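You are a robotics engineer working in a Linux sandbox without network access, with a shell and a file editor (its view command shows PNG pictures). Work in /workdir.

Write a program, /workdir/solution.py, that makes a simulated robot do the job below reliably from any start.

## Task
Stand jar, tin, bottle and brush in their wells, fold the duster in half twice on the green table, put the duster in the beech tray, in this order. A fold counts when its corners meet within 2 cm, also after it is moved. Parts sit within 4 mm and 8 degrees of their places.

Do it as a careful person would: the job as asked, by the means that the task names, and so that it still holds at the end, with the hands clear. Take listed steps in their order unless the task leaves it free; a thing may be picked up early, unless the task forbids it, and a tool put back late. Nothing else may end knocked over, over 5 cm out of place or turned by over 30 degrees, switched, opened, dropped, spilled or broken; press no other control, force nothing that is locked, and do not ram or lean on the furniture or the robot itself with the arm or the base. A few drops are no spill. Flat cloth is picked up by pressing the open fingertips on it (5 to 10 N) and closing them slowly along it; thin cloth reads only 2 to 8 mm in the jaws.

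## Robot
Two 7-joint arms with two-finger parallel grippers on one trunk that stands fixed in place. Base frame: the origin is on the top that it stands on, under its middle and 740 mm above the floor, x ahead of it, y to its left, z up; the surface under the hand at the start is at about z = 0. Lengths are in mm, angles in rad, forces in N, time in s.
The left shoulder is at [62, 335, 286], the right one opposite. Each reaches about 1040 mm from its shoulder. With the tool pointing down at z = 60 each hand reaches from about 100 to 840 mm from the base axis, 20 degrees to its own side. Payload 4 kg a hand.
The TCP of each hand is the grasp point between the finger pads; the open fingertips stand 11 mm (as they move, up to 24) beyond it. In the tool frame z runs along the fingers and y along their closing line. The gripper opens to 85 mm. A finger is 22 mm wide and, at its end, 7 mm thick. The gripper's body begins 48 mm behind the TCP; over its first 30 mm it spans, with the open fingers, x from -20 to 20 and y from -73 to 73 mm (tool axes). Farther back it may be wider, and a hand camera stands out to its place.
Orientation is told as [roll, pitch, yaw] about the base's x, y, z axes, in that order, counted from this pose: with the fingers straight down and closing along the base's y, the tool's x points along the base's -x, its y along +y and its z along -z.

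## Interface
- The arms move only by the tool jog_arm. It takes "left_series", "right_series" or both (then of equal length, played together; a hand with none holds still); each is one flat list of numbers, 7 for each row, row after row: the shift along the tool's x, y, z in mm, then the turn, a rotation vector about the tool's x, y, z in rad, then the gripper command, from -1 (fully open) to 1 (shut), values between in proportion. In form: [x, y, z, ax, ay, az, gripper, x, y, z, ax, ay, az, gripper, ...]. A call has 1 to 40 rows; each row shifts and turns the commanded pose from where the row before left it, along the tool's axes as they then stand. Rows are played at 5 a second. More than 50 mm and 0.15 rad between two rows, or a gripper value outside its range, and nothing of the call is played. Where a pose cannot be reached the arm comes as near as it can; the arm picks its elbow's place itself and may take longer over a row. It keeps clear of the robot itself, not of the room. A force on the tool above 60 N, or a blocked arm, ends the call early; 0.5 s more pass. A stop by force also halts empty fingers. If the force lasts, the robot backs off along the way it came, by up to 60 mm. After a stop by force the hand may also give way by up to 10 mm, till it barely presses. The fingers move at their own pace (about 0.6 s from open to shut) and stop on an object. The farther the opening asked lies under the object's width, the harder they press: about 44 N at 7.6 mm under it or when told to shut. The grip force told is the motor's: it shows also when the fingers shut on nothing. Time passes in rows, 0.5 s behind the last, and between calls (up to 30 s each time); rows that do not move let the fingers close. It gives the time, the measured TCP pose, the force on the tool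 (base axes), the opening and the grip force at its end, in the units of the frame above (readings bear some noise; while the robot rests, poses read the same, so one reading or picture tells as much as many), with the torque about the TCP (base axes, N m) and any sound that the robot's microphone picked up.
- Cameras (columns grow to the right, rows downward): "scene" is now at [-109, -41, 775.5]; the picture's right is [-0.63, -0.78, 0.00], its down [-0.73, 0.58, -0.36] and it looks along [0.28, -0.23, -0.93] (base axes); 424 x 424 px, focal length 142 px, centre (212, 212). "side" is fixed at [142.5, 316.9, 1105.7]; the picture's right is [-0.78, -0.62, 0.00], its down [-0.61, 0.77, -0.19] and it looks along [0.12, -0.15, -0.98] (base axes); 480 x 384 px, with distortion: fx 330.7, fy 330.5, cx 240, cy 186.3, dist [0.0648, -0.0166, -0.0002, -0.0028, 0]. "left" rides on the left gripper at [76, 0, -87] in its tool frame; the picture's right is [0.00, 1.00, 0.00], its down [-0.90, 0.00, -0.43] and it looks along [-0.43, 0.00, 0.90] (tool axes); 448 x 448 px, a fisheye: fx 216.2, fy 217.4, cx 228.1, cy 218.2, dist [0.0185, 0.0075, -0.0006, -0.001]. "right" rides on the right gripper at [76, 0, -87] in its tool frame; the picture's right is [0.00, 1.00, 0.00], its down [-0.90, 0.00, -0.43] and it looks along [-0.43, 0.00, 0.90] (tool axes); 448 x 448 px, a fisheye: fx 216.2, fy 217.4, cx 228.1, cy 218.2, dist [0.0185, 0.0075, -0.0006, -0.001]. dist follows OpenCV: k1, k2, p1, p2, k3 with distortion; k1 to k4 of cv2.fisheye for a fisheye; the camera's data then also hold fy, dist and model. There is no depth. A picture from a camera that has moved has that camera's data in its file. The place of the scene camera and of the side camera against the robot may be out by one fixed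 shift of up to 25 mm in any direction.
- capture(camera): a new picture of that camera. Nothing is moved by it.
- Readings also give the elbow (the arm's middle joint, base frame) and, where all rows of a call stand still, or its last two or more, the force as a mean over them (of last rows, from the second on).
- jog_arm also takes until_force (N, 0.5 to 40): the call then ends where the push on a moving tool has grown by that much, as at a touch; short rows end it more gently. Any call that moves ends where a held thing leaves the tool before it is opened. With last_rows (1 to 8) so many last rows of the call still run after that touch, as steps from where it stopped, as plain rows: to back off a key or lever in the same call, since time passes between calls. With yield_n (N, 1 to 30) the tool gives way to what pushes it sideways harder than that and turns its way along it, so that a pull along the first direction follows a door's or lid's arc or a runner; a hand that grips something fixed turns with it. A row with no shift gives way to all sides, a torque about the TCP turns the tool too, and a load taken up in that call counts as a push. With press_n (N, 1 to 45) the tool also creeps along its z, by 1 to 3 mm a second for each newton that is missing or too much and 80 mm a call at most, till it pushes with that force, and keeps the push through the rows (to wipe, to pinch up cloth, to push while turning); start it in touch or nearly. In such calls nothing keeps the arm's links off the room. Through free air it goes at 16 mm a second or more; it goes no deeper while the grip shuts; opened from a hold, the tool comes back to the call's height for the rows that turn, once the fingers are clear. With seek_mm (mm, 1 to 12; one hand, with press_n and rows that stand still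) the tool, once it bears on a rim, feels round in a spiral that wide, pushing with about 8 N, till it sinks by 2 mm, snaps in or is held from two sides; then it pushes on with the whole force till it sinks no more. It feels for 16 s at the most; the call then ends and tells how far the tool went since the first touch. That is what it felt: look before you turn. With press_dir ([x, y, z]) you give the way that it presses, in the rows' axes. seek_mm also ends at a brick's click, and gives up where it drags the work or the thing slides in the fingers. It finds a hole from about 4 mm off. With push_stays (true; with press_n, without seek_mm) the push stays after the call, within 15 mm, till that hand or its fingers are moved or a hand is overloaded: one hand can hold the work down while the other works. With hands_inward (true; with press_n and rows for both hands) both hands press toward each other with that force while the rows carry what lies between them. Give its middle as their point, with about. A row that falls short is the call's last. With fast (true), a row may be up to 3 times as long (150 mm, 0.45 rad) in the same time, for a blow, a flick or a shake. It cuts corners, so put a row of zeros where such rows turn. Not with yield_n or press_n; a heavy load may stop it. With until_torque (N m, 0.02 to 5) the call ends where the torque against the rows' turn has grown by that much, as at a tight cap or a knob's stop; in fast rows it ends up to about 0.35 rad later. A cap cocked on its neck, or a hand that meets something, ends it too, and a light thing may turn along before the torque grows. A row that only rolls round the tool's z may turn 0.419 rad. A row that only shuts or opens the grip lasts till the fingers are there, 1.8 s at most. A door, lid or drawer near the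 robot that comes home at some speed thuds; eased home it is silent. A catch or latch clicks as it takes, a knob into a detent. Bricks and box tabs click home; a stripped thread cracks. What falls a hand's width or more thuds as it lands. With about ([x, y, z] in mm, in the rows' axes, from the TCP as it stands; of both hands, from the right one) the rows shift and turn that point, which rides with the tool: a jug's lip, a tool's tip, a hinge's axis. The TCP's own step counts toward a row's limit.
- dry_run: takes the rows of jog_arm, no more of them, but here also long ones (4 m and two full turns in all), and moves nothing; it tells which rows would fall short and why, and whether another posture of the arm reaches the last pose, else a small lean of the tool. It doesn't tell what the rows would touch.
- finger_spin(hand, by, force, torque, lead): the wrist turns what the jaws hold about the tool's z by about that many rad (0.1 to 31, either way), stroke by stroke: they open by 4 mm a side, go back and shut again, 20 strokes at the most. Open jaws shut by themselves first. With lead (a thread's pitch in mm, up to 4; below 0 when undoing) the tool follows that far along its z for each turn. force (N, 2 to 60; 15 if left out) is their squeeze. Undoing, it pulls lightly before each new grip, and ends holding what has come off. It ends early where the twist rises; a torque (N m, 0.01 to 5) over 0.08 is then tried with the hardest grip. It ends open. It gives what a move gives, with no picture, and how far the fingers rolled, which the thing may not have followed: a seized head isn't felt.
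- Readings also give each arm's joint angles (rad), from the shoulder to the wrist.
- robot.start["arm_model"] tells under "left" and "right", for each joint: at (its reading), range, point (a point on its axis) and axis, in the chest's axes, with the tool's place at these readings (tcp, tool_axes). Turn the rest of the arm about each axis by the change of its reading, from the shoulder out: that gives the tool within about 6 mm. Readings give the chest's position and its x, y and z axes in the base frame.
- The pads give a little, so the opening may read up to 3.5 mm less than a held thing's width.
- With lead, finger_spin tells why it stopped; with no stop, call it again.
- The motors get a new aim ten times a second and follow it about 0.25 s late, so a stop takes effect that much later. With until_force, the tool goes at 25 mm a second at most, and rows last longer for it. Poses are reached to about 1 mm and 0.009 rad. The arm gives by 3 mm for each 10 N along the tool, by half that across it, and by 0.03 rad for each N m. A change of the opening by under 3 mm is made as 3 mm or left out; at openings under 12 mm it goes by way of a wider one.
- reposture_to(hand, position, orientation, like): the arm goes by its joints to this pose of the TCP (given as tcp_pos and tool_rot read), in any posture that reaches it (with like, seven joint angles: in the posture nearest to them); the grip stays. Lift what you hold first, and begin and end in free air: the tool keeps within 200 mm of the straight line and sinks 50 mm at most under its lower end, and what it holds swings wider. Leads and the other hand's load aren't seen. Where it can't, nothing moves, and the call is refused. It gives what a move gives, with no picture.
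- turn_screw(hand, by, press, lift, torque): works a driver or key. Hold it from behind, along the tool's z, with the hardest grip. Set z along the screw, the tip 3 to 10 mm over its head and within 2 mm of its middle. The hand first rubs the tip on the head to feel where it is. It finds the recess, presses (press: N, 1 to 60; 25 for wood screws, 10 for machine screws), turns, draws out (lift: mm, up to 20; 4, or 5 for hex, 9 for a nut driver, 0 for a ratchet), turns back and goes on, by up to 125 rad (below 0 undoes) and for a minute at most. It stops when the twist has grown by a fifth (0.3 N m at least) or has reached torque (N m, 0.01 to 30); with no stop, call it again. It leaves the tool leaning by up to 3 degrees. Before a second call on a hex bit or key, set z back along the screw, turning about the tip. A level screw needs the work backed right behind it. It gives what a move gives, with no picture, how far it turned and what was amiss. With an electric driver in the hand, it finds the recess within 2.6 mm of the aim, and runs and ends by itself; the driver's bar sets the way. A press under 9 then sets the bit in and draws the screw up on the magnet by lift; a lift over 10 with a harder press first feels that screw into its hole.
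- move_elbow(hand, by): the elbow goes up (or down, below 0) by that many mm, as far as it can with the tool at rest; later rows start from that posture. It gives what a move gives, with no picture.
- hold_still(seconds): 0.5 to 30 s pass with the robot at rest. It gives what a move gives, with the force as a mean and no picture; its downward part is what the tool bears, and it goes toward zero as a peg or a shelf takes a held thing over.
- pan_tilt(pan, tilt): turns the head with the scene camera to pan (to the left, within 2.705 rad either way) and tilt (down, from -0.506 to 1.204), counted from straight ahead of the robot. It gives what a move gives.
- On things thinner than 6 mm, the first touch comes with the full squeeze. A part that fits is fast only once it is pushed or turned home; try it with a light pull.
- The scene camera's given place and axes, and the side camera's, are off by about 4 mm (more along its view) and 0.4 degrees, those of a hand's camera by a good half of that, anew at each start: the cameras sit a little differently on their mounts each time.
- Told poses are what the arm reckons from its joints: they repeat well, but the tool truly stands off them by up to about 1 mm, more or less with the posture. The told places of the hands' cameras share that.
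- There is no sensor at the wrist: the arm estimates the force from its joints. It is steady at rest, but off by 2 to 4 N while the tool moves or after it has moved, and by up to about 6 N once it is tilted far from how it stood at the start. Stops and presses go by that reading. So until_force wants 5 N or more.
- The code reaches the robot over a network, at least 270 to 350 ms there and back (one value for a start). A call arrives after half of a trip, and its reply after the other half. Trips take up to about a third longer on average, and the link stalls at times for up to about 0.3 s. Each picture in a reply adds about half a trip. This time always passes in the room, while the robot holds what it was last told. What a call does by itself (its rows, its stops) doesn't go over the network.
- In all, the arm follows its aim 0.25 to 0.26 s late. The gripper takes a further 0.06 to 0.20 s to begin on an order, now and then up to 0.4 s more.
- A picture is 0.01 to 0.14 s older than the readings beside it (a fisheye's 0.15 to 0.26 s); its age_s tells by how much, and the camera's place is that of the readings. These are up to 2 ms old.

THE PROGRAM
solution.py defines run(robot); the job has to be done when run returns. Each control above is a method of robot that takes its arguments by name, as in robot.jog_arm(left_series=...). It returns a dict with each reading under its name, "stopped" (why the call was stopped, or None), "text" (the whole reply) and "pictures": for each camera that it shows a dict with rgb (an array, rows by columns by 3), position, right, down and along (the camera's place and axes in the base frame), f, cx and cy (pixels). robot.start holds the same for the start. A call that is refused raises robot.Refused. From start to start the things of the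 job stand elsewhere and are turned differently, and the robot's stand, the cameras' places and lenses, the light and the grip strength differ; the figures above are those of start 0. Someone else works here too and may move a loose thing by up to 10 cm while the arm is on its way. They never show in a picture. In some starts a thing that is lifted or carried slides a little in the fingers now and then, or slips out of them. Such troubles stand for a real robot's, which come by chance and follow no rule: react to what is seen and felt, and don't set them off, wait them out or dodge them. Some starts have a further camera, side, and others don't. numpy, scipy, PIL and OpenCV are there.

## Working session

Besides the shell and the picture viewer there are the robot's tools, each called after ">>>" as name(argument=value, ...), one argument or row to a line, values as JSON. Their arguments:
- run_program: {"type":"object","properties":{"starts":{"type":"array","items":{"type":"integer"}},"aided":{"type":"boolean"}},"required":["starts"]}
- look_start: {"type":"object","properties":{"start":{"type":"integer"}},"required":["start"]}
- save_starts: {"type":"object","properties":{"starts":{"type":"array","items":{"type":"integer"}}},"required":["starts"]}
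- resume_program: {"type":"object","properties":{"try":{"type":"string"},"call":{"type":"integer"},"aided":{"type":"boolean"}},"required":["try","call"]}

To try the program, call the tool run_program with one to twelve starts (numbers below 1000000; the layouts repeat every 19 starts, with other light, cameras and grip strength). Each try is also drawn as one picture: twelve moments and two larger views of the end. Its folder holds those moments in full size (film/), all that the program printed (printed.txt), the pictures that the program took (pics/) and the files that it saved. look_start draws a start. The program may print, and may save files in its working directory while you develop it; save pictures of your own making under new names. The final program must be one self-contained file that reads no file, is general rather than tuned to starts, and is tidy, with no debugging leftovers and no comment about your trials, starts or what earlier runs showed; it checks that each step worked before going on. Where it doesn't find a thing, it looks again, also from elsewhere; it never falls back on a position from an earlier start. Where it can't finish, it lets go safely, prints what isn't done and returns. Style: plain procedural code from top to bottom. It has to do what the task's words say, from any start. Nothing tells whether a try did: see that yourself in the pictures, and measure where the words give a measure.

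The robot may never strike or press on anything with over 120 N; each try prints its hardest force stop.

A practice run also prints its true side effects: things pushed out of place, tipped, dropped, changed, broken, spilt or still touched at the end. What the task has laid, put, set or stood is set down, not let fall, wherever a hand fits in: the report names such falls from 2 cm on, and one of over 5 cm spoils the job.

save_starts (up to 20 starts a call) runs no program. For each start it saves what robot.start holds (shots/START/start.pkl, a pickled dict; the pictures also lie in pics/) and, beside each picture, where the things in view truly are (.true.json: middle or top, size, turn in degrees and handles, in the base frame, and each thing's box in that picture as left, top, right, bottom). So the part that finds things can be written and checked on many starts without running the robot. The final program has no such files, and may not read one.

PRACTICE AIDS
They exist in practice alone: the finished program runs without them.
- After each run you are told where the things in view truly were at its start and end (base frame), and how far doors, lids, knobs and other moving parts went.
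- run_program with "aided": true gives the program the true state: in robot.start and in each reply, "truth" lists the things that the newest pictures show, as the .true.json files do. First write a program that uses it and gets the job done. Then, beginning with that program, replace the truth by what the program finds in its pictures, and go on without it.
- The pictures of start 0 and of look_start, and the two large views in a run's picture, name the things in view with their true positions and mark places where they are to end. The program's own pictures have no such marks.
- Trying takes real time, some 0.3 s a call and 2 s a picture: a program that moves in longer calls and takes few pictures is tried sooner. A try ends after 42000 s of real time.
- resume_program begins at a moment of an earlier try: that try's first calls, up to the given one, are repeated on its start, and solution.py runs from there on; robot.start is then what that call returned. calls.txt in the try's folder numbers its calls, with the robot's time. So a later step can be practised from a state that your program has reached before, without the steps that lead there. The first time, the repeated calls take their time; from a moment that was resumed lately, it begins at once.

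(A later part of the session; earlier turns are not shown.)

```bash
cd /workdir; cat src/g_duster_sight.py src/h_duster_moves.py
```

```text
# ---------------------------------------------------------------- seeing the duster

# The duster is a square with a white stripe along each edge; near each corner two stripes cross.
DUSTER, HEM = 310.0, 22.0
CROSSES_APART = DUSTER - 2 * HEM
STRIPE_ANGLES = np.radians(np.arange(0, 180, 5))


def slid(image, offset):
    """The image of a 2 mm grid, read at this offset from each of its points."""
    matrix = np.float32([[1, 0, offset[1] / 2], [0, 1, offset[0] / 2]])
    return cv2.warpAffine(image, matrix, image.shape[::-1], flags=cv2.INTER_LINEAR | cv2.WARP_INVERSE_MAP)


def read_at(sight, image, points):
    """The values of one of the sight's images at these points."""
    return sample(image, (np.asarray(points) - sight["points"][0, 0])[..., 1::-1] / 2)


def stripes_of(rgb, blue):
    """For each direction, how surely each point lies on a white stripe with blue cloth beside it."""
    red = np.log(rgb[..., 0] + 6)
    warmth = red - np.log(rgb[..., 2] + 6)
    maps = []
    for way in heading(STRIPE_ANGLES):
        lines = [sum(slid(image, way * s) for s in (-4, 0, 4)) / 3 for image in (red, warmth, blue)]
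        reds, warmths, blues = ([slid(line, across(way) * s) for s in (-10, 10)] for line in lines)
        maps.append(np.clip((lines[0] - np.maximum(*reds)) / 0.3, 0, 1) * np.maximum(*blues)
                    * np.clip((lines[1] - np.minimum(*warmths) - 0.1) / 0.2, 0, 1) * above(-lines[1], -0.25, 0.05))
    return np.array(maps, np.float32)


def follow_stripe(sight, ridges, point, angle):
    """Points along the stripe from this point on, in this direction, 4 mm apart."""
    turns, asides = (a.ravel() for a in np.meshgrid(np.radians([0, -5, 5, -10, 10, -15, 15]), [0, -1, 1]))
    points, last_seen = [point], 0
    while len(points) - last_seen < 6 and len(points) < 85:
        ways = heading(angle + turns)
        steps = points[-1] + 4 * ways + across(ways) * asides[:, None]
        row, column = np.clip((steps - sight["points"][0, 0])[:, :2].T / 2, 0, len(sight["points"]) - 1)
        layer = np.round((angle + turns) / STRIPE_ANGLES[1]) % len(STRIPE_ANGLES)
        scores = ndimage.map_coordinates(ridges, [layer, row, column], order=1)
        best = np.argmax(scores - 0.25 * np.abs(turns) - 0.01 * np.abs(asides)) if scores.max() > 0.33 else 0
        points.append(steps[best])
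        angle += turns[best] / 2
        if scores[best] > 0.33:
            last_seen = len(points) - 1
    return points[:last_seen + 1]


def straight_part(trace):
    """The longest part of a trace that keeps to one direction."""
    ways = unit(trace[4:] - trace[:-4])
    for count in range(min(len(ways), int(DUSTER / 4) - 2), 0, -1):
        for first in range(len(ways) - count + 1):
            part = trace[first:first + count + 4]
            if (ways[first:first + count] @ unit(part[-1] - part[0])).min() > 0.85:
                return part
    return trace


def traces_of(sight):
    """The visible pieces of stripe, longest first, each as a row of points 4 mm apart."""
    ridges = np.array([cv2.GaussianBlur(layer, (0, 0), 1.3) for layer in sight["stripes"]])
    strength = ridges.max(0) * ndimage.binary_dilation(sight["mask"], iterations=3)
    unused, traces = np.ones_like(strength), []
    for _ in range(30):
        index = np.unravel_index(np.argmax(strength * unused), strength.shape)
        if strength[index] * unused[index] < 0.55:
            break
        angle = np.angle(np.sum(ridges[(slice(None), *index)] ** 2 * np.exp(2j * STRIPE_ANGLES))) / 2
        point = at_height(sight["points"][index])
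        trace = follow_stripe(sight, ridges, point, angle + np.pi)[::-1] + follow_stripe(sight, ridges, point, angle)[1:]
        trace = straight_part(np.array(trace))
        if len(trace) > 10 and read_at(sight, unused, trace).mean() > 0.4 and read_at(sight, strength, trace).mean() > 0.55:
            traces.append(trace)
        for near in (point, *trace):
            cv2.circle(unused, tuple(int(v) for v in np.round((near - sight["points"][0, 0])[1::-1] / 2)), 4, 0, -1)
    return sorted(traces, key=len, reverse=True)


def crosses_of(sight):
    """The corners that lie open, best first: (score, the cross's place, the two directions of its long arms)."""
    stripes, count = sight["stripes"], len(STRIPE_ANGLES)
    arms = []
    for index, way in enumerate(heading(np.r_[STRIPE_ANGLES, STRIPE_ANGLES + np.pi])):
        exact = stripes[index % count]
        loose = ndimage.maximum_filter(np.max([stripes[(index + turn_by) % count] for turn_by in (-2, 0, 2)], 0), 3)
        long_arm = (slid(loose, way * 30) + slid(loose, way * 44)) / 2
        arms.append((slid(exact, way * -14) + 0.02) * (slid(exact, way * 14) + 0.02) * (0.15 + 0.85 * long_arm)
                    * (1 - 0.8 * slid(exact, way * -36)))
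    scores = np.array([(arms[index] * arms[(index + count // 2) % (2 * count)]) ** 0.25 for index in range(2 * count)])
    best, turns = scores.max(0) * sight["mask"], scores.argmax(0)
    crosses = []
    while best.max() > 0.5 and len(crosses) < 5:
        index = np.unravel_index(np.argmax(best), best.shape)
        distance = norm(sight["points"] - sight["points"][index])
        weights = np.maximum(best - 0.6 * best[index], 0) * (distance < 7)
        way = heading(turns[index] * np.pi / count)
        crosses.append((float(best[index]), at_height(np.tensordot(weights, sight["points"], 2) / weights.sum()),
                        np.array([way, across(way)])))
        best = best * (distance > 18)
    return crosses


def read_duster(view, middle, z=3.0):
    """What a view shows of the duster: its outline, its stripes and its open corners. None if it is not there."""
    points = grid(middle, 320, 2, z)
    pixels = project(view, points)
    seen = sample(view["free"], pixels) > 0.9
    blue = (sample(view["blue"], pixels) * (seen & (box_distance(points, scene["table"]) < 80))).astype(np.float32)
    sight = {"points": points, "view": view, "stripes": stripes_of(sample(view["rgb"], pixels), blue)}
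    disc = cv2.getStructuringElement(cv2.MORPH_ELLIPSE, (9, 9))
    mask = cv2.morphologyEx(cv2.medianBlur((blue > 0.5).astype(np.uint8), 3), cv2.MORPH_CLOSE, disc)
    sight["mask"] = mask = ndimage.binary_fill_holes(largest_part(mask))
    sight["area"] = 4.0 * mask.sum() / DUSTER ** 2
    if sight["area"] < 0.05:
        return None
    sight["whole"] = seen[ndimage.binary_dilation(mask, iterations=3)].all() and not (mask[[0, -1]].any() or mask[:, [0, -1]].any())
    sight["outline"] = at_height(points[mask & ~ndimage.binary_erosion(mask)])
    centre, size, degrees = cv2.minAreaRect(sight["outline"][:, :2].astype(np.float32))
    sight["box"] = at_height(centre), math.radians(degrees), *size
    sight["crosses"], sight["traces"] = crosses_of(sight), traces_of(sight)
    return sight


def look_at_duster(distance=400.0):
    """Look straight down on all of the duster."""
    sight = None
    for attempt in range(4):
        middle = scene["solids"]["duster"][0][0]
        sight = read_duster(look_at(middle, distance + 40 * attempt, [hand for hand in HANDS if (hand, "mount") in scene]), middle)
        if sight is None:
            find_duster(sweep_table(), scene["table"][0], 750)
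            continue
        scene["solids"]["duster"] = sight["box"], 60.0
        if sight["whole"] and norm(sight["box"][0] - middle) < distance / 4:
            break
    if sight is None:
        raise Trouble("the duster cannot be made out")
    report(sight)  # DEBUG
    return sight


def extent(sight, start, way, breadth=30.0):
    """How far the duster reaches from a point along a direction."""
    lines = start + across(way) * np.linspace(-breadth / 2, breadth / 2, 7)[:, None, None] + way * np.arange(0.5, 330)[:, None]
    return read_at(sight, sight["mask"].astype(np.float32), lines).sum(-1).mean()


# ---------------------------------------------------------------- handling the duster

PINCH_OPENING = 38.0
DICE = np.random.default_rng(0)
LEANS = np.arange(-1.2, 1.21, 0.1)
# The way of the fingertips when hanging cloth is laid down: the share of the run still to go, and of the hanging length.
LAY_CURVE = np.array([(1.0, 1.15), (0.88, 1.03), (0.61, 0.83), (0.33, 0.47), (0.1, 0.17), (0.0, 0.0)])


def reaching(hand, tips, facing, lean, way):
    """The poses with shut fingertips at `tips` that lean by `lean`, and along `way` as far as reach demands."""
    leans = lean[..., None, :] + way[..., None, :] * LEANS[:, None]
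    costs = (strain(hand, tip_pose(tips[..., None, :], tool_axes(facing[..., None], leans))) + 0.4 * LEANS ** 2
             + 9 * (norm(leans) > 0.72 + tips[..., 2:] / 600))
    return tip_pose(tips, tool_axes(facing, lean + way * LEANS[np.argmin(costs, -1)][..., None]))


def holding(hand, tips, facing, lean=np.zeros(3)):
    """The poses that hold cloth at `tips`."""
    return reaching(hand, tips, facing, lean, unit(at_height(tips - SHOULDER[hand])))


def pinching(hand, tips, facing, lean=np.zeros(3)):
    """The poses that pinch cloth under `tips`: they lean only so that both fingertips stay level."""
    return reaching(hand, at_height(tips, ground(tips)), facing, lean, heading(facing))


def hand_cost(hand, poses):
    """How hard these poses are for one arm near the cloth; from 1 on they should not be tried."""
    points = in_base(poses, hand_hull(PINCH_OPENING)[::3])
    return (strain(hand, poses) + tight(room_gap(hand, poses), 10, 50) + 0.3 * norm(lean_of(poses[1])) ** 2
            + tight(things_gap(points, ("duster", "board")), 8, 30)
            + tight(things_gap(points, set(scene["solids"]) - {"board"}), -1, 2))


def footing_cost(poses):
    """How badly the open fingertips stand at these poses: both should be on the table, and at one height."""
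    tips = tips_of(poses)[..., None, :] + poses[1][..., None, :, 1] * np.array([-26, 0, 26])[:, None]
    heights = np.array([ground(tips, margin) for margin in (-10, 10)])
    return np.ptp(heights, axis=(0, -1)) / 6 + tight(-box_distance(tips, scene["table"]).max(-1), 0, 10)


def pair_cost(poses):
    """How hard these poses are for both arms together."""
    return (np.maximum(*(hand_cost(hand, poses[hand]) for hand in HANDS))
            + tight(arm_gap("left", poses["left"], poses["right"]), 0, 50))


def reach_cost(hand, points):
    """A rough and quick measure of how hard it is for a hand to work at these points."""
    offset = at_height(points - SHOULDER[hand])
    return tight(norm(offset), 170, 330) + tight(-norm(offset), -860, -620) + tight(SIDE[hand] * angle_of(offset), -1.55, -1.2)


def lying_cost(points):
    """How bad it is for cloth to lie at these points."""
    tall = np.min([box_distance(points, scene["solids"][name][0]) for name in ("holder", "tray")], 0)
    costs = (tight(tall, 0, 35) + tight(feet_gap(points), -5, 30) + 0.5 * tight(-box_distance(points, scene["table"]), -15, 35)
             + 0.4 * np.minimum(tight(box_distance(points, scene["solids"]["board"][0]), -10, 20), 1.5))
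    return costs.max(-1) + costs.mean(-1)


def lanes(length, width, hands):
    """Free lanes in reach of the hands: the middles of their front ends, their directions and their costs."""
    ends = grid(scene["table"][0], 750, 20).reshape(-1, 3)
    ends = ends[(ends[:, 0] > 60) & (lying_cost(ends[:, None]) < 2) & (np.max([reach_cost(hand, ends) for hand in hands], 0) < 1.5)]
    back, aside = (a.ravel()[:, None] for a in np.meshgrid(np.linspace(-HEM, length, 9), np.linspace(-width / 2, width / 2, 7)))
    ways = heading(np.arange(36) * np.pi / 18)
    costs = np.array([lying_cost(ends[:, None] - way * back + across(way) * aside) for way in ways])
    return np.broadcast_to(ends, costs.shape + (3,)), np.broadcast_to(ways[:, None], costs.shape + (3,)), costs


def best_lanes(ends, ways, costs, each):
    """Keep the cheapest few lanes of each direction."""
    chosen = np.arange(len(costs))[:, None], np.argsort(costs, 1)[:, :each]
    good = costs[chosen] < costs.min() + 3
    return ends[chosen][good], ways[chosen][good], costs[chosen][good]


def laying_tips(ends, ways, hang, run):
    """The stations of the fingertips on the lanes."""
    return at_height(ends[..., None, :] - ways[..., None, :] * run * LAY_CURVE[:, :1], np.maximum(hang * LAY_CURVE[:, 1], 11.0))


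def tips_of(pose):
    return pose[0] + pose[1][..., 2] * tip_length(0.0)


def holds(hand):
    return arm[hand, "opening"] < 1 and opening_of(hand) > 0.5


def pinch(poses, depth, width=PINCH_OPENING):
    """Press the open fingertips on the cloth at these poses, and shut them slowly."""
    def at(hand, height, opening):
        axes = poses[hand][1]
        return tip_pose(tips_of(poses[hand]) + UP * (height + 11 * abs(axes[2, 0])), axes, opening)

    hands = list(poses)
    if len(hands) == 1:
        park(OTHER[hands[0]])
    else:
        hands.sort(key=lambda hand: -arm_gap(hand, at(hand, 90, width), pose_of(OTHER[hand])))
        if arm_gap(hands[0], at(hands[0], 90, width), pose_of(hands[1])) < 100:
            park(hands[1])
    for hand in hands:
        travel(hand, at(hand, 90, width), opening=width)
        raise_elbow(hand, 80)
    jog({hand: [at(hand, 30, width)] for hand in hands})
    levels = dict.fromkeys(hands, -depth)
    if not jog({hand: [at(hand, -depth, width)] for hand in hands}, pressing=True, until_force=16):
        for hand in hands:
            move(hand, at(hand, -depth, width), until_force=6)
            levels[hand] = max(pose_of(hand)[0][2] - at(hand, 0, width)[0][2] - 2, -depth)
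    print("pressed", levels, [arm["readings"][hand + "_contact_force"][2] for hand in hands])  # DEBUG
    shares = (1.0, 0.7, 0.4, 0.0, 0.0, 0.0)
    jog({hand: [at(hand, levels[hand] + 0.6 * depth * (1 - share), width * share) for share in shares] for hand in hands},
        {hand: [width * share for share in shares] for hand in hands}, pressing=True)
    jog({hand: [at(hand, levels[hand] + height, 0.0) for height in (4, 8, 25)] for hand in hands})
    print("lifted", [opening_of(hand) for hand in hands])  # DEBUG
    arm["lifted"] = [opening_of(hand) for hand in hands]  # DEBUG
    for hand in hands:
        if not holds(hand):
            raise Trouble(f"the {hand} hand has not caught the duster")


def carry(paths, step):
    """Take the cloth through the hands' poses. If one of two hands loses it, the other goes on."""
    for _ in range(3):
        jog({hand: list(zip(*path)) for hand, path in paths.items()}, step=step)
        if not any(holds(hand) for hand in paths):
            raise Trouble("the duster has slipped out of the fingers")
        misses = np.max([norm(path[0] - pose_of(hand)[0]) for hand, path in paths.items()], 0)
        if misses[-1] < 12:
            return
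        print("carry", arm["readings"]["stopped"], misses.round())  # DEBUG
        ahead = min(np.argmin(misses) + 1, len(misses) - 1)
        paths = {hand: (path[0][ahead:], path[1][ahead:]) for hand, path in paths.items()}


def let_go(hands):
    """Set the cloth down, open the fingers and draw them out of it."""
    for _ in hands:
        heights = {hand: tips_of(pose_of(hand))[2] - ground(tips_of(pose_of(hand))) for hand in hands}
        if max(heights.values()) > 20:
            jog({hand: [shifted(pose_of(hand), UP * min(14 - heights[hand], 0))] for hand in hands}, until_force=8)
    for hand in hands:
        arm[hand, "opening"] = 30.0
    jog({hand: [shifted(pose_of(hand), UP * height) for height in (0, 0, 2, 25, 60, 100)] for hand in hands})


def expect_duster(middle):
    scene["solids"]["duster"] = (at_height(middle), 0.0, 250.0, 250.0), 60.0


def hang_and_lay(points, point_costs):
    """Lift the duster at one of these points until it hangs, and draw it out on the table where both hands reach it."""
    hang = 1.25 * DUSTER
    points, point_costs, facings = np.repeat(points, 12, 0), np.repeat(point_costs, 12), np.tile(np.arange(12) * np.pi / 6, len(points))
    options = []
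    for hand in HANDS:
        takes = pinching(hand, points, facings)
        take_costs = (hand_cost(hand, takes) + 0.03 * wrap(facings - angle_of(points - SHOULDER[hand])) ** 2
                      + footing_cost(takes))
        take = np.argmin(take_costs + point_costs)
        if take_costs[take] > 4:
            continue
        ends, ways, costs = lanes(hang + 20, 190, [hand])
        waists = [ends - ways * 0.6 * hang + across(ways) * aside for aside in (-100, 100)]
        costs = costs + sum(reach_cost(each, waist) for each in HANDS for waist in waists) / 2
        ends, ways, costs = best_lanes(ends, ways, costs + reach_cost(hand, ends) + reach_cost(hand, ends - ways * hang), 4)
        tips = laying_tips(ends, ways, hang, hang + 90)
        costs = costs + take_costs[take] + point_costs[take] + DICE.uniform(0, 0.3, len(costs))
        for quarter in range(4):
            facing = angle_of(ways)[:, None] + quarter * np.pi / 2
            paths = holding(hand, tips, facing + 0 * tips[..., 0])
            spins = wrap(facing - angle_of(tips - SHOULDER[hand]))
            total = costs + np.max(hand_cost(hand, paths) + 0.03 * spins ** 2, -1)
            best = np.argmin(total)
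            options.append((total[best], hand, (takes[0][take], takes[1][take]), (paths[0][best], paths[1][best]),
                            ends[best] - ways[best] * hang / 2))
    if not options:
        raise Trouble("no hand can get at the duster")
    cost, hand, take, path, middle = min(options, key=lambda option: option[0])
    print("hang", hand, round(cost, 2), tips_of(take).round(), "->", tips_of(path)[[0, -1]].round().tolist())  # DEBUG
    pinch({hand: take}, 1.0)
    heights = np.linspace(80, hang + 130, 6)
    inward = np.linspace(tips_of(take), scene["solids"]["duster"][0][0], 6)
    carry({hand: holding(hand, at_height(inward, heights), np.full(6, facing_of(take[1])))}, 40)
    over = holding(hand, at_height(tips_of(path)[0], heights[-1]), np.array(facing_of(path[1][0])))
    travel(hand, over, lowest=min(over[0][2], pose_of(hand)[0][2]), step=40)
    carry({hand: path}, 30)
    let_go([hand])
    expect_duster(middle)


def pair_takes(points, inwards, style):
    """The ways to pinch at two points, from which the directions `inwards` lead toward each other.

    Each is: its cost, the index of the left hand's point, the hands' spins against those directions, and their poses.
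    """
    takes = []
    for first, spins in itertools.product((0, 1), itertools.product((0, np.pi), repeat=2)):
        poses = {hand: pinching(hand, points[index], angle_of(inwards[index]) + spin, -style["apart"] * inwards[index])
                 for hand, index, spin in zip(HANDS, (first, 1 - first), spins)}
        takes.append((pair_cost(poses) + sum(footing_cost(pose) for pose in poses.values()), first, spins, poses))
    return takes


def line_cost(middles, ways, style):
    """How hard it is to pinch at both ends of these lines."""
    points = middles - ways * style["span"] / 2, middles + ways * style["span"] / 2
    return np.min([take[0] for take in pair_takes(points, (ways, -ways), style)], 0)


def plan_pair(points, inwards, body, style, next_cost):
    """Plan to lift the cloth at two points, stretch it and lay it on a lane.

    The cloth on the side `body` of the points is to trail behind them.
    """
    span, hang, run = style["span"], style["hang"], style["run"]
    takes = sorted(pair_takes(points, inwards, style), key=lambda take: take[0])
    best = {"cost": np.inf}
    if takes[0][0] > 3:
        return best
    ends, ways, costs = lanes(max(0.88 * run, hang), style["width"], HANDS)
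    for back in (0, 0.88 * run):
        sides = [ends - ways * back + across(ways) * sign * span / 2 for sign in (1, -1)]
        costs = costs + np.minimum(*(reach_cost("left", a) + reach_cost("right", b) for a, b in (sides, sides[::-1]))) / 2
    ends, ways, costs = best_lanes(ends, ways, costs + norm(ends - np.mean(points, 0)) / 3000, 4)
    costs = costs + next_cost(ends, ways)
    lay = laying_tips(ends, ways, hang, run)
    shares = np.linspace(0, 1, 6)[:-1, None]
    trail = -ways[:, None] * style["trail"] * np.r_[0 * shares, 1 - LAY_CURVE[:, :1]]
    top = at_height(np.mean(points, 0) + unit(body) * style["draw"], lay[0, 0, 2])
    arch = UP * 90 * (norm(lay[:, :1] - top) > 250)[..., None] * (shares > 0)
    middles = np.concatenate([top + (lay[:, :1] - top) * shares + arch, lay], 1)
    for take_cost, first, spins, poses in takes[:4]:
        if take_cost + costs.min() > best["cost"]:
            break
        line = unit(points[first] - points[1 - first])
        swings = wrap(angle_of(across(ways) * np.sign(across(line) @ body)) - angle_of(line))
        lines = heading(angle_of(line) + swings[:, None] * np.r_[shares[:, 0], np.ones(len(LAY_CURVE))])
        paths = {hand: holding(hand, middles + lines * SIDE[hand] * span / 2, angle_of(-lines * SIDE[hand]) + spin,
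                               lines * SIDE[hand] * style["apart"] + trail) for hand, spin in zip(HANDS, spins)}
        hem = (middles - UP * hang)[:, :5, None] + lines[:, :5, None] * np.linspace(-0.5, 0.5, 7)[:, None] * style["width"]
        total = (take_cost + costs + 1.5 * pair_cost(paths).max(-1) + 0.05 * np.abs(swings)
                 + sum(np.sum((lean_of(path[1][:, -1]) - trail[:, -1]) * ways, -1) ** 2 for path in paths.values())
                 + np.max(tight(things_gap(hem, ("duster", "board", "tray")), 0, 25) + tight(feet_gap(hem).min(-1), -10, 30), -1))
        index = np.argmin(total)
        if total[index] < best["cost"]:
            best = dict(style, cost=total[index], take=poses, middle=ends[index] - ways[index] * hang / 2, way=ways[index],
                        lines=lines[index], paths={hand: (path[0][index], path[1][index]) for hand, path in paths.items()})
    return best


def span_of(poses):
    return norm(tips_of(poses["left"]) - tips_of(poses["right"]))


def lift_and_lay(plan):
    """Pinch with both hands, lift the cloth until it hangs, stretch it until it is taut, and lay it on its lane."""
    def stations(first, last, span):
        slack = plan["lines"][first:last] * (plan["span"] - span) / 2
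        return {hand: (path[0][first:last] - SIDE[hand] * slack, path[1][first:last]) for hand, path in plan["paths"].items()}

    print("pair", round(plan["cost"], 2), round(plan["span"]), [tips_of(plan["take"][hand]).round().tolist() for hand in HANDS], "->",  # DEBUG
          [tips_of(plan["paths"][hand])[-1].round().tolist() for hand in HANDS], plan["way"].round(2))  # DEBUG
    pinch(plan["take"], plan["depth"])
    span = min(span_of(plan["take"]), plan["span"])
    carry(stations(0, 1, span), 30)
    if span < plan["span"] - 5:
        jog({hand: list(zip(*path)) for hand, path in stations(0, 1, plan["span"]).items()}, until_force=5)
        span = span_of({hand: pose_of(hand) for hand in HANDS}) - 6 * bool(arm["readings"]["stopped"])
        print("taut", round(span), arm["readings"]["stopped"])  # DEBUG
    carry(stations(1, 6, span), 30)
    carry(stations(6, None, span), 22)
    let_go(HANDS)
    expect_duster(plan["middle"])
```

```bash
cd /workdir; cat src/i_duster.py dev/harness.py dev/x8.py
```

```text
# ---------------------------------------------------------------- spreading, folding and putting away

# How two hands lift and lay the cloth: the distance between them, the cloth's width and hanging length, the run of the
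# lay, how far they draw back as they lift, how far the wrists lean apart and trail, and how deep the fingertips press.
SPREAD = dict(span=206.0, width=DUSTER, hang=DUSTER - 32, run=DUSTER + 60, draw=90.0, apart=0.0, trail=0.45, depth=1.0)
FIRST_FOLD = dict(span=278.0, width=DUSTER, hang=150.0, run=255.0, draw=0.0, apart=0.0, trail=0.0, depth=1.0)
SECOND_FOLD = dict(span=117.0, width=DUSTER / 2, hang=150.0, run=255.0, draw=0.0, apart=0.25, trail=0.0, depth=2.5)
# A pinch creases the cloth, so it keeps this far from the crosses.
CORNER_CLEARANCE = 30.0


def flat_square(sight):
    """The four crosses in their order round the duster if it lies flat, else None."""
    if len(sight["crosses"]) < 4:
        return None
    places = np.array([cross[1] for cross in sight["crosses"][:4]])
    places = places[np.argsort(angle_of(places - places.mean(0)))]
    sides, diagonals = norm(places - np.roll(places, 1, 0)), norm(places[:2] - places[2:])
    print("square", sides.round(), diagonals.round())  # DEBUG
    return places if np.abs(sides - CROSSES_APART).max() < 9 and abs(diagonals[0] - diagonals[1]) < 14 else None


def clear_part(sight, trace):
    """The part of a trace that is neither near its ends nor near a corner."""
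    clear = np.all([norm(trace - cross[1]) > CORNER_CLEARANCE for cross in sight["crosses"]] + [np.ones(len(trace))], 0)
    usable = 5 + np.flatnonzero(clear[5:-5])
    return trace[usable[0]:usable[-1] + 1] if len(usable) else trace[:0]


def edge_holds(sight):
    """Pairs of points that seem to lie on one edge, best first: (cost, points, their ways to each other, span)."""
    pairs = []
    for trace in sight["traces"]:
        part = clear_part(sight, trace)
        excess = max(len(part) - int(SPREAD["span"] / 4), 0) // 2
        part = part[excess:len(part) - excess]
        if len(part) > 27:
            span = 4.0 * (len(part) - 1)
            inwards = unit(part[8] - part[0]), unit(part[-9] - part[-1])
            pairs.append(((SPREAD["span"] - span) / 50, (part[0], part[-1]), inwards, span))
    for (score_a, a, arms_a), (score_b, b, arms_b) in itertools.combinations(sight["crosses"], 2):
        line = unit(b - a)
        inwards = arms_a[np.argmax(arms_a @ line)], arms_b[np.argmax(arms_b @ -line)]
        points = a + inwards[0] * CORNER_CLEARANCE, b + inwards[1] * CORNER_CLEARANCE
        straight = min(inwards[0] @ line, inwards[1] @ -line)
        if 110 < norm(points[1] - points[0]) < SPREAD["span"] + 10 and straight > 0.75:
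            pairs.append((2.4 - score_a - score_b + 4 * (1 - straight), points, inwards, SPREAD["span"]))
    return sorted(((cost + DICE.uniform(0, 0.4), *rest) for cost, *rest in pairs), key=lambda pair: pair[0])


def loose_ends(sight):
    """Points to lift the duster by, and their costs: best are those on a stripe and far from its middle."""
    inner = at_height(sight["points"][ndimage.binary_erosion(sight["mask"], iterations=6)][::25])
    parts = [clear_part(sight, trace) for trace in sight["traces"]]
    ends = [part[index] for part in parts if len(part) for index in (0, -1)]
    ends += [place + way * CORNER_CLEARANCE for _, place, ways in sight["crosses"] for way in ways]
    points = np.concatenate([inner, np.reshape(ends, (-1, 3))])
    costs = (np.arange(len(points)) < len(inner)) - norm(points - sight["box"][0]) / 200
    return points, costs + DICE.uniform(0, 0.4, len(points))


def plan_spread(sight):
    """The best plan to open the duster further with both hands."""
    def next_cost(ends, ways):
        middles = ends - ways * CROSSES_APART / 2
        return np.minimum(*(line_cost(middles, line, FIRST_FOLD) for line in (ways, across(ways))))

    best = {"cost": np.inf}
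    for cost, points, inwards, span in edge_holds(sight)[:4]:
        if cost + 0.3 < best["cost"]:
            side = across(unit(points[1] - points[0]))
            body = side * np.sign(side @ (at_height(sight["points"][sight["mask"]].mean(0)) - np.mean(points, 0)))
            plan = plan_pair(points, inwards, body, dict(SPREAD, span=span, apart=0.25 * (span < 160)), next_cost)
            print("edge", round(span), round(cost, 2), round(plan["cost"], 2))  # DEBUG
            best = min(best, dict(plan, cost=plan["cost"] + cost), key=lambda option: option["cost"])
    return best


def release_duster():
    """After a mishap: set the cloth down and lift the hands clear."""
    shut = [hand for hand in HANDS if arm[hand, "opening"] < 1]
    if shut:
        expect_duster(np.mean([pose_of(hand)[0] for hand in shut], 0))
    if any(holds(hand) for hand in shut):
        let_go(shut)
    for hand in HANDS:
        move(hand, (at_height(pose_of(hand)[0], max(pose_of(hand)[0][2], 160)), pose_of(hand)[1]), opening=PINCH_OPENING)


def spread_duster():
    """Work the duster until it lies flat. Gives its four crosses."""
    for _ in range(14):
        try:
            sight = look_at_duster()
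            square = flat_square(sight)
            if square is not None:
                return square
            plan = plan_spread(sight)
            if plan["cost"] < 8:
                lift_and_lay(plan)
            else:
                hang_and_lay(*loose_ends(sight))
        except Trouble as trouble:
            print(f"Looking again: {trouble}.")
            release_duster()
    raise Trouble("the duster could not be spread")


def plan_fold(lines, bias, style, next_cost):
    """The cloth is to hang from one of these middle lines, so that its halves fall together, and be laid down like that.

    The half that comes to lie on top gains length as it is laid, so it is given less by `bias`.
    """
    plans = []
    for (a, b), sign in itertools.product(lines, (1, -1)):
        line = unit(b - a)
        upper = across(line) * sign
        plans.append(plan_pair((a + upper * bias, b + upper * bias), (line, -line), upper, dict(style, span=norm(b - a)), next_cost))
    plan = min(plans, key=lambda option: option["cost"])
    if plan["cost"] > 8:
        raise Trouble("the hands cannot fold the duster where it lies")
    return plan


def plan_first_fold(square, bias):
    def next_cost(ends, ways):
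        return line_cost(ends - ways * DUSTER / 4, ways, SECOND_FOLD)

    lines = []
    for corners in (square, np.roll(square, 1, 0)):
        a, b = corners[:2].mean(0), corners[2:].mean(0)
        lines.append((a - 6 * unit(b - a), b + 6 * unit(b - a)))
    return plan_fold(lines, bias, FIRST_FOLD, next_cost)


def plan_second_fold(line, bias):
    def next_cost(ends, ways):
        return reach_cost("left", ends) + 2 * lying_cost((ends - ways * DUSTER / 4)[:, None])

    return plan_fold([line], bias, SECOND_FOLD, next_cost)


def half_fold(sight):
    """Measure the duster after the first fold. Gives the two points of its middle line at which to pinch."""
    pairs = [(a[1], b[1], a[2].sum(0) + b[2].sum(0)) for a, b in itertools.combinations(sight["crosses"], 2)
             if abs(norm(a[1] - b[1]) - CROSSES_APART) < 10]
    if not pairs:
        raise Trouble("the first fold has no straight open edge")
    a, b, body = pairs[0]
    along = unit(b - a)
    inward = across(along) * np.sign(across(along) @ body)
    middle = (a + b) / 2
    depths = [extent(sight, middle + along * s, inward) for s in (-100, 0, 100)]
    hems = [extent(sight, middle + along * s, -inward) for s in (-100, 0, 100)]
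    ends = [[extent(sight, middle + inward * s, along * sign) for sign in (-1, 1)] for s in (25, 95)]
    print("half", round(norm(b - a)), np.round(depths, 1), np.round(hems, 1), np.round(ends).tolist())  # DEBUG
    shifts = [(far - near) / 2 for near, far in ends]
    return (middle + along * shifts[0] + inward * (max(0, 2 * (depths[1] - 131)) - HEM + 18),
            middle + along * shifts[1] + inward * (depths[1] - 22))


def tray_edges():
    box = scene["solids"]["tray"][0]
    return np.concatenate([box_edges((*box[:2], *np.subtract(box[2:], wall)), TRAY_TOP) for wall in (0, 10)])


def look_at_tray():
    """Look straight down on the tray and fit its rim."""
    for _ in range(3):
        middle = scene["solids"]["tray"][0][0]
        view = look_at(middle + UP * TRAY_TOP, 320, [hand for hand in HANDS if (hand, "mount") in scene])
        find_tray([view], middle, 300)
        middle, angle = scene["solids"]["tray"][0][:2]
        contrast, shift, swing = snap(view, tray_edges(), middle, 10.0, 0.06)
        print("tray", round(contrast, 2), (middle + shift).round(), round(math.degrees(angle + swing), 1))  # DEBUG
        if contrast > 0.6:
            scene["solids"]["tray"] = (middle + shift, angle + swing, *TRAY_SIZE), TRAY_TOP
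            return
    raise Trouble("the tray cannot be made out")


def fold_edge(sight, way):
    """The middle of the quartered duster's edge that lies about in this direction, and that edge's outward direction."""
    middle, angle = sight["box"][:2]
    outward = max(heading(angle + np.arange(4) * np.pi / 2), key=lambda each: each @ way)
    return middle + outward * extent(sight, middle, outward, 60.0), outward


def carry_to_tray(edge, outward, inset, width):
    """Pinch the folded duster at the middle of its thick edge, and lay it in the tray."""
    tray, angle = scene["solids"]["tray"][0][:2]
    hang, options = DUSTER / 2 - 10, []
    for hand, spin, quarter in itertools.product(HANDS, (-np.pi / 2, np.pi / 2), range(4)):
        way = heading(angle + quarter * np.pi / 2)
        take = pinching(hand, edge - outward * inset, angle_of(outward) + spin)
        tips = laying_tips(tray + way * (DUSTER / 4 - 12), way, hang, 230.0) + UP * np.array([26, 26, 22, 14, 8, TRAY_FLOOR])[:, None]
        path = holding(hand, tips, np.full(len(tips), angle_of(way) + spin))
        hem = at_height(tips[:3, None] + across(way) * np.linspace(-80, 80, 5)[:, None], 20.0).reshape(-1, 3)
        spins = wrap(angle_of(way) + spin - angle_of(tips - SHOULDER[hand]))
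        cost = (hand_cost(hand, take) + footing_cost(take) + np.max(strain(hand, path) + tight(room_gap(hand, path), 10, 50))
                + 0.03 * np.max(spins ** 2) + 2 * (lean_of(path[1][-1]) @ way) ** 2 + 0.3 * norm(lean_of(path[1][-1])) ** 2
                + tight(things_gap(hem, ("duster", "board", "tray")), 0, 25) + tight(feet_gap(hem).min(), -10, 30))
        options.append((cost, hand, take, path, way))
    cost, hand, take, path, way = min(options, key=lambda option: option[0])
    print("to tray", hand, round(cost, 2), way.round(2), lean_of(path[1][-1]).round(2))  # DEBUG
    if cost > 5:
        raise Trouble("no hand can take the duster from there to the tray")
    pinch({hand: take}, 1.0, width)
    heights = np.linspace(60, hang + 130, 5)
    inward = np.linspace(tips_of(take), edge - outward * DUSTER / 4, 5)
    carry({hand: holding(hand, at_height(inward, heights), np.full(5, facing_of(take[1])))}, 25)
    over = holding(hand, at_height(tips_of(path)[0], heights[-1]), np.array(facing_of(path[1][0])))
    travel(hand, over, lowest=min(over[0][2], pose_of(hand)[0][2]), step=30)
    carry({hand: path}, 20)
    let_go([hand])
    expect_duster(tray)
    return way


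# ================= development harness
import time, pickle, traceback
class Spy:
    def __init__(s,robot):
        s.r=robot; s.start=robot.start; s.Refused=robot.Refused; s.n=0; s.truth=robot.start.get('truth'); s.k=0; s.quiet=False; s.t0=time.time()
    def __getattr__(s,name):
        f=getattr(s.r,name)
        def g(**k):
            r=f(**k); s.n+=1
            if r.get('truth'): s.truth=r['truth']
            odd=[l for l in r['text'].split('\n') if not l.startswith(('left_','right_','chest','head','time','left joints','right joints','truth'))and l.strip() and 'as much as was asked' not in l and 'sank and bears' not in l]
            if name=='capture':
                s.k+=1
                if not s.quiet: print(f'   [{s.n}] picture v{s.k:03d} {k["camera"]}')
                pickle.dump(dict(picture=r['pictures'][k['camera']],camera=k['camera'],truth=r.get('truth'),readings={a:b for a,b in arm['readings'].items() if a not in('pictures','truth')},
                                 scene={a:b for a,b in scene.items() if 'views' not in a}),open(f'v{s.k:03d}.pkl','wb'))
            elif odd and name!='dry_run': print(f'   [{s.n}] {name} t={r.get("time_s")}',[o[:200] for o in odd])
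            return r
        return g
def truth(name):
    T=arm['robot'].truth; T=T['things'] if isinstance(T,dict) else T
    for t in T:
        if name in t['name'] and 'centre' in t: return t
def show(h):
    r=arm['readings']; print('   ',h,r[h+'_tcp_pos'],r[h+'_tool_rot'],'F',r[h+'_contact_force'],'open',r[h+'_opening'],'ff',r[h+'_finger_force'],r[h+'_joint angles'],'elbow off',round(float(norm(elbow_and_wrist(h,pose_of(h))[0]-r[h+'_elbow']))))
def clock(tag=''): print(f'   == {tag} call {arm["robot"].n} sim {arm["readings"]["time_s"]} wall {time.time()-arm["robot"].t0:.0f}')

import builtins
_log=open('log.txt','w')
def print(*a,**k):
    """everything goes to log.txt; only marked lines to the console"""
    builtins.print(*a,file=_log,flush=True)
    if a and isinstance(a[0],str) and a[0].startswith(('TROUBLE','Not ','!')): builtins.print(*a)
def resume(robot,run,k):
    """take up the scene of an earlier run's k-th picture"""
    spy=Spy(robot); arm['robot']=spy; note(robot.start)
    scene.update(pickle.load(open(f'/workdir/runs/{run}/v{k:03d}.pkl','rb'))['scene'])
    for h in HANDS: arm[h,'opening'],arm[h,'load']=opening_of(h),NO_LOAD
    return spy
def true_corners():
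    t=truth('duster') if arm['robot'].truth else None
    return None if t is None else np.array(t['own_corners'])
def report(sight):
    C=true_corners(); k=arm['robot'].k
    print(f'sight v{k:03d} t={arm["readings"]["time_s"]:.0f} area {sight["area"]:.2f} whole {sight["whole"]}',[(round(c[0],2),c[1][:2].round().tolist()) for c in sight['crosses']])
    if C is not None: print('   true',C.round().tolist(),truth('duster')['lies_open'],'gaps',[round(float(norm(C[i]-C[j]))) for i in range(4) for j in range(i)])
    cv2.imwrite(f's{k:03d}.png',draw_sight(sight,C))
def draw_sight(sight,C=None):
    P=sight['points']; im=sample(sight['view']['rgb'],project(sight['view'],P)).clip(0,255).astype(np.uint8)[::-1,::-1,::-1].copy()
    px=lambda p:tuple(int(round(v)) for v in ((P[-1,-1]-p)[1::-1]/2))
    for p in sight['outline'][::3]: im[px(p)[::-1]]=(0,255,255)
    for k,t in enumerate(sight['traces'][:3]):
        if len(t)>20: cv2.polylines(im,[np.array([px(p) for p in t])],False,((0,160,0),(0,140,255),(0,0,0))[k],1); cv2.putText(im,str(4*len(t)-4),px(t[len(t)//2]),0,.35,(0,255,255))
    for s,p,arms in sight['crosses']:
        for a in arms: cv2.line(im,px(p),px(p+a*16),(0,0,255),1)
        cv2.putText(im,f'{s:.1f}',px(p-arms.sum(0)*25),0,.35,(255,255,255))
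    for q in (C if C is not None else []): cv2.circle(im,px(q),2,(255,0,255),-1)
    return im
# end of shared
import json
def gaps():
    C=true_corners(); return [round(float(norm(C[i]-C[j]))) for i in range(4) for j in range(i)]
def rec(stage,way,**k):
    C=true_corners(); o=np.argsort(-C[:,2])
    d=dict(stage=stage,v=arm['robot'].k,t=arm['readings']['time_s'],way=np.round(way,3).tolist(),C=C.tolist(),lifted=arm.get('lifted'),**k)
    open('rec.jsonl','a').write(json.dumps(d)+'\n')
def leans(p): return [round(float(-lean_of(p['paths'][h][1][-1])@p['way']),2) for h in HANDS]
def run(robot):
    spy=Spy(robot); spy.quiet=True; R=np.random.default_rng(int(abs(robot.start['left_tcp_pos'][0])*10)); out=[]
    begin(spy)
    try:
        stand_in_wells(); clock('items')
        for h in HANDS: calibrate(h)
        while arm['readings']['time_s']<LIMIT:
            try:
                square=spread_duster(); clock('flat'); rec('flat',[0,0,0]); out.append(f'F{arm["readings"]["time_s"]:.0f}')
                b=float(R.choice([3,6])); p=plan_first_fold(square,b); lift_and_lay(p)
                s=look_at_duster(340.); rec('half',p['way'],bias=b,lean=leans(p),cost=p['cost']); out.append(f'h{sorted(gaps())[1]}')
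                b=float(R.choice([8,14])); p=plan_second_fold(half_fold(s),b); lift_and_lay(p)
                look_at_tray()
                s=look_at_duster(260.); rec('quarter',p['way'],bias=b,lean=leans(p),cost=p['cost']); out.append(f'q{max(gaps())}')
                inset,width=[(14,38),(20,55)][R.integers(2)]
                way=carry_to_tray(*fold_edge(s,p['way']),inset,width)
                s=look_at_duster(260.); rec('tray',way,inset=inset,width=width); out.append(f't{max(gaps())}')
            except Trouble as t:
                print('Again:',t); out.append('x'); release_duster()
    except Trouble as t: print('TROUBLE',t)
    except Exception: print('TROUBLE',traceback.format_exc()[-600:])
    clock('end'); print('!',*out)
LIMIT=1300
```

```bash
cd /workdir; cat src/e_survey.py
```

```text
# ---------------------------------------------------------------- the table and what stands on it

TABLE_SIZE, TABLE_BORDER = (1400.0, 800.0), 25.0
HOLDER_SIZE, HOLDER_TOP, WELL_FLOOR = (205.0, 68.0), 28.0, 8.0
BOARD_SIZE, BOARD_TOP = (210.0, 100.0), 8.0
TRAY_SIZE, TRAY_TOP, TRAY_FLOOR = (205.0, 205.0), 26.0, 4.0

# The four things from foot to top, as bands: (height at its start, at its end, radius at its start, at its end, colour).
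BANDS = {"jar": [(0, 41, 23, 23, "pale"), (41, 54, 22, 22, "black")],
         "tin": [(0, 19, 19, 19, "yellow"), (19, 43, 19, 19, "pale"), (43, 60, 19, 19, "yellow"), (60, 69, 18, 18, "pale")],
         "bottle": [(0, 18, 15, 15, "amber"), (18, 46, 15, 15, "pale"), (46, 56, 15, 15, "amber"),
                    (56, 68, 15, 8, "amber"), (68, 84, 9, 9, "black")],
         "brush": [(0, 52, 11, 11, "red"), (52, 63, 9, 9, None), (63, 84, 9, 12, "pale"), (84, 90, 12, 10, "pale")]}
RADIUS = {name: bands[0][2] for name, bands in BANDS.items()}
HEIGHT = {name: bands[-1][1] for name, bands in BANDS.items()}
WELL_AT = {"jar": -69.9, "tin": -14.7, "bottle": 33.8, "brush": 77.2}


def find_table(views, angles):
    """Fit the table's felt into the views."""
    length, width = np.array(TABLE_SIZE) - 2 * TABLE_BORDER
    points = grid((0, 0), 1300, 10)
    felt, wood = seen_from_above(views, points, "felt", "wood")
    score, middle, angle = best_match([felt - wood], points, lambda a, b: [inside(a, b, length, width, 10)], 790, angles)
    if score < 0.3:
        raise Trouble("the green table is not in view")
    scene["table"] = middle, angle, *TABLE_SIZE


def keep_box(name, match, size, height, least):
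    score, middle, angle = match
    if score < least:
        raise Trouble(f"the {name} is not in view")
    scene["solids"][name] = (at_height(middle), angle, *size), height


def move_holder(middle, angle):
    """Note the holder's place, and that of the things in it."""
    filled = [name for name in BANDS if in_well(name)]
    scene["solids"]["holder"] = (at_height(middle), angle, *HOLDER_SIZE), HOLDER_TOP
    for name in filled:
        keep_item(name, well_of(name), UP)


def find_holder(views, middle, half):
    """Find the holder: a wooden bar with four dark wells, with felt round it."""
    def areas(along, beside):
        wells = sum(np.clip((RADIUS[name] - np.hypot(along - at, beside)) / 3 + 0.5, 0, 1) for name, at in WELL_AT.items())
        top = inside(along, beside, *HOLDER_SIZE)
        return top - wells, wells, inside(along, beside, *np.add(HOLDER_SIZE, 30)) - top

    points = grid(middle, half, 3, HOLDER_TOP)
    felt, wood, dark = seen_from_above(views, points, "felt", "wood", "dark")
    filled = any(in_well(name) for name in BANDS)
    angles = scene["solids"]["holder"][0][1] + np.radians(np.arange(-40, 41, 4)) if filled else np.radians(np.arange(0, 360, 4))
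    score, middle, angle = best_match([wood * (1 - dark), dark * (1 - felt), felt], points, areas, 130, angles)
    if score < (0.4 if filled else 0.5):
        raise Trouble("the holder is not in view")
    move_holder(middle, angle)


def find_board(views, middle, half):
    """Find the board: a pale top with a narrow wooden rim."""
    def areas(along, beside):
        top, whole = inside(along, beside, *np.subtract(BOARD_SIZE, 10)), inside(along, beside, *BOARD_SIZE)
        return top, whole - top, inside(along, beside, *np.add(BOARD_SIZE, 24)) - whole

    points = grid(middle, half, 3, BOARD_TOP)
    felt, wood, pale = seen_from_above(views, points, "felt", "wood", "pale")
    match = best_match([pale - felt, wood, felt], points, areas, 135, np.radians(np.arange(0, 180, 3)))
    keep_box("board", match, BOARD_SIZE, BOARD_TOP, 0.4)


def find_tray(views, middle, half):
    """Find the tray: a square of light wood with felt, the duster or the table's border round it."""
    def areas(along, beside):
        whole = inside(along, beside, *TRAY_SIZE)
        return whole, inside(along, beside, *np.add(TRAY_SIZE, 24)) - whole

    points = grid(middle, half, 3, TRAY_TOP - 6)
    felt, wood, pale, dark, blue = seen_from_above(views, points, "felt", "wood", "pale", "dark", "blue")
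    depth = -box_distance(points, scene["table"])
    maps = np.minimum(wood + pale, 1) * (1 - dark) - felt, np.where(depth < TABLE_BORDER + 10, 0.7, np.minimum(felt + blue, 1))
    match = best_match(maps, points, areas, 165, np.radians(np.arange(0, 90, 2)), depth > 70)
    keep_box("tray", match, TRAY_SIZE, TRAY_TOP, 0.55)


def largest_part(mask):
    labels, count = ndimage.label(mask)
    return labels == 1 + np.argmax(np.bincount(labels.ravel(), minlength=count + 2)[1:])


def find_duster(views, middle, half):
    """Find the box that holds the duster: the largest blue patch on the table."""
    points = grid(middle, half, 5, 15)
    blue = (seen_from_above(views, points, "blue")[0] > 0.5) & (box_distance(points, scene["table"]) < 0)
    blue = largest_part(ndimage.binary_closing(blue & (feet_gap(points) > 5), iterations=3))
    if blue.sum() < 200:
        raise Trouble("the duster is not in view")
    centre, size, degrees = cv2.minAreaRect(points[blue][:, :2].astype(np.float32))
    scene["solids"]["duster"] = (at_height(centre), math.radians(degrees), *size), 80.0


def well_of(name):
    middle, angle = scene["solids"]["holder"][0][:2]
    return at_height(middle + heading(angle) * WELL_AT[name], WELL_FLOOR)


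def fit_holder(view, reach=8.0, rise=False):
    """Fit the holder's rim and its empty wells to a close view. Gives the contrast, the middle of its top and its angle."""
    box = scene["solids"]["holder"][0]
    edges = [circle_edges(at_height(well_of(name), HOLDER_TOP), UP, RADIUS[name] + 1) for name in BANDS if not in_well(name)]
    middle = at_height(box[0], HOLDER_TOP)
    contrast, shift, angle = snap(view, np.concatenate(edges + [box_edges(box, HOLDER_TOP)]), middle, reach, reach / 130, rise)
    return contrast, middle + shift, box[1] + angle


def ground(points, margin=0.0):
    """The height of what a thing would rest on at these points, leaving the wells aside."""
    under = [box_distance(points, scene["solids"][name][0]) < margin for name in ("holder", "board", "tray")]
    return np.select(under, [HOLDER_TOP, BOARD_TOP, TRAY_FLOOR], 0.0)


def lying_foot(name, middles, axis):
    """The middle of the thing's foot when it lies along the axis with its middle over these points."""
    under = [ground(middles + axis * s * HEIGHT[name]) for s in (-0.35, 0, 0.35)]
    return at_height(middles, np.maximum(under[1], (under[0] + under[2]) / 2) + RADIUS[name]) - axis * HEIGHT[name] / 2


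def in_well(name):
    return name in scene and scene[name][1][2] > 0.9 and norm((scene[name][0] - well_of(name))[:2]) < 7


def keep_item(name, foot, axis):
    """Note where a thing stands or lies: the middle of its foot, and the way to its top."""
    scene[name] = foot, axis
    width, lying = 2 * RADIUS[name], axis[2] < 0.5
    box = foot + axis * HEIGHT[name] / 2, angle_of(axis), HEIGHT[name] if lying else width, width
    scene["solids"][name] = box, foot[2] + (RADIUS[name] if lying else HEIGHT[name])


def item_scores(name, views, feet, axis):
    """How well (0 to 1) the views show the thing's colours on it and not beside it, were its foot at these places."""
    bands = [band for band in BANDS[name] if band[4]]
    totals, weights = ({band[4]: 0.0 for band in bands} for _ in range(2))
    top, top_radius = feet + axis * HEIGHT[name], bands[-1][3]
    for view in views:
        way = view["position"] - (feet + top) / 2
        along = unit(way) @ axis
        toward = unit(unit(way) - axis * along[:, None])
        side = np.cross(axis, toward)
        spokes = np.array([toward + side, toward * 1.4, toward - side]) / 1.4
        beyond = top + 7 * axis - toward * (top_radius + 5) * along[:, None]
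        patches = [([top + spokes * top_radius * s for s in (-0.7, 0.7)],
                    [beyond, top + side * (top_radius + 6), top - side * (top_radius + 6)],
                    bands[-1][4], np.maximum(along, 0) ** 2)]
        for low, high, wide, narrow, colour in bands:
            on = [feet + axis * (low + (high - low) * s) + spokes * (wide + (narrow - wide) * s) for s in (0.25, 0.75)]
            off = [feet + axis * (low + high) / 2 + side * (wide + 6) * s for s in (-1, 1)] + [beyond] * (high == HEIGHT[name])
            patches.append((on, off, colour, (1 - along ** 2) * (high - low) / 20))
        for on, off, colour, size in patches:
            on = np.concatenate(on)
            pixels = project(view, on)
            weight = sample(view["free"], pixels) * size * (400 / norm(way)) ** 4
            weight *= (on[..., 2] > HOLDER_TOP) | (box_distance(on, scene["solids"]["holder"][0]) > 0)
            spill = sample(view[colour], project(view, off)).mean(0)
            totals[colour] += np.sum(sample(view[colour], pixels) * weight, 0) * (1 - 0.6 * spill)
            weights[colour] += np.sum(weight, 0)
    return np.prod([totals[colour] / (weights[colour] + 0.2) + 0.01 for colour in totals], 0) ** (1 / len(totals))


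def find_item(name, views, middle, half):
    """Find one of the four things, standing or lying."""
    points = grid(middle, half, 4).reshape(-1, 3)
    points = points[(box_distance(points, scene["table"]) < 10) & (feet_gap(points) > 15)]
    for other in BANDS:
        if other != name and other in scene:
            points = points[box_distance(points, scene["solids"][other][0]) > 0]
    feet = at_height(points, np.where(norm((points - well_of(name))[:, :2]) < 12, WELL_FLOOR, ground(points, 6.0)))
    scores = item_scores(name, views, feet, UP)
    best = scores.max(), feet[np.argmax(scores)], UP
    middles = feet + UP * RADIUS[name]
    likely = np.prod(seen_from_above(views, middles, *{band[4] for band in BANDS[name] if band[4]}, spread=7), 0)
    middles = middles[np.argsort(-likely)[:600]]
    for axis in heading(np.radians(np.arange(0, 360, 10))):
        feet = lying_foot(name, middles, axis)
        scores = item_scores(name, views, feet, axis)
        if scores.max() > best[0]:
            best = scores.max(), feet[np.argmax(scores)], axis
    if best[0] < 0.3:
        raise Trouble(f"the {name} is not in view")
    keep_item(name, *best[1:])
    return best[0]


def fit_item(name, view, reach=8.0):
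    """Fit the thing's outline and bands to a close view. Gives the contrast, its foot and its axis."""
    foot, axis = scene[name]
    heights, radii = np.array([[band[:2], band[2:4]] for band in BANDS[name]], float).transpose(1, 0, 2).reshape(2, -1)
    middle = foot + axis * HEIGHT[name] / 2
    edges = [circle_edges(foot + axis * z, axis, r) for z, r in sorted(set(zip(heights, radii)))]
    side = np.cross(axis, unit(middle - view["position"]))
    if norm(side) > 0.35:
        edges += [[(foot + axis * z + sign * unit(side) * np.interp(z, heights, radii), axis)
                   for z in np.arange(2, HEIGHT[name], 3)] for sign in (-1, 1)]
    edges = np.concatenate(edges)
    sight = edges[:, :1] + unit(view["position"] - edges[:, :1]) * np.arange(2, 100, 2)[:, None] - foot
    hidden = norm(np.cross(sight, axis)) < np.interp(sight @ axis, heights, radii, left=0, right=0) - 0.3
    sunk = (edges[:, 0, 2] < HOLDER_TOP) & (box_distance(edges[:, 0], scene["solids"]["holder"][0]) < 0)
    contrast, shift, angle = snap(view, edges[~hidden.any(1) & ~sunk], middle, reach, 0.25 * (axis[2] < 0.5))
    axis = turn(UP * angle) @ axis
    return contrast, middle + shift - axis * HEIGHT[name] / 2, axis


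def sweep_table():
    """Pictures of all of the table that the hands can reach."""
    views = []
    for hand in HANDS:
        outermost = to_polar(hand, scene["park"][hand])[0]
        for bearing in np.linspace(-SIDE[hand] * 0.9, min(1.3, abs(outermost)) * SIDE[hand], 3):
            pose = from_polar(hand, [bearing, 370, 400, -0.15, 0, 0])
            if box_distance(pose[0], scene["table"]) < 60:
                go(hand, pose, opening=85.0)
                views.append(capture(hand))
    return views


def survey():
    """Find everything on the table."""
    views = sweep_table()
    find_table(views, scene["table"][1] + np.radians(np.arange(-3, 3.1, 0.75)))
    middle = scene["table"][0]
    for find in (find_holder, find_board, find_tray, find_duster):
        find(views, middle, 750)
    board = scene["solids"]["board"][0][0]
    for hand in HANDS[::-1]:
        views.append(look_at(board + UP * 30, 320, slant=0.55, side=angle_of(SHOULDER[hand] - board)))
    loose = [name for name in ("tin", "brush", "jar", "bottle") if not in_well(name)]
    for name in loose:
        scene.pop(name, None)
    for name in loose:
        find_item(name, views, middle, 750)
        scene[name, "views"] = views


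def begin(robot):
    """Take in the state at the start and bring both arms to their parks."""
    arm.clear()
    scene.clear()
    arm["robot"], scene["solids"] = robot, {}
    note(robot.start)
    for hand in HANDS:
        arm[hand, "opening"], arm[hand, "load"] = 85.0, NO_LOAD
    views = [make_view(picture, camera) for camera, picture in robot.start["pictures"].items() if camera != "side"]
    find_table(views, np.radians(np.arange(0, 180, 1.5)))
    choose_parks()
    for hand in sorted(HANDS, key=lambda h: -SIDE[h] * pose_of(h)[0][1]):
        reposture(hand, scene["park"][hand])
```

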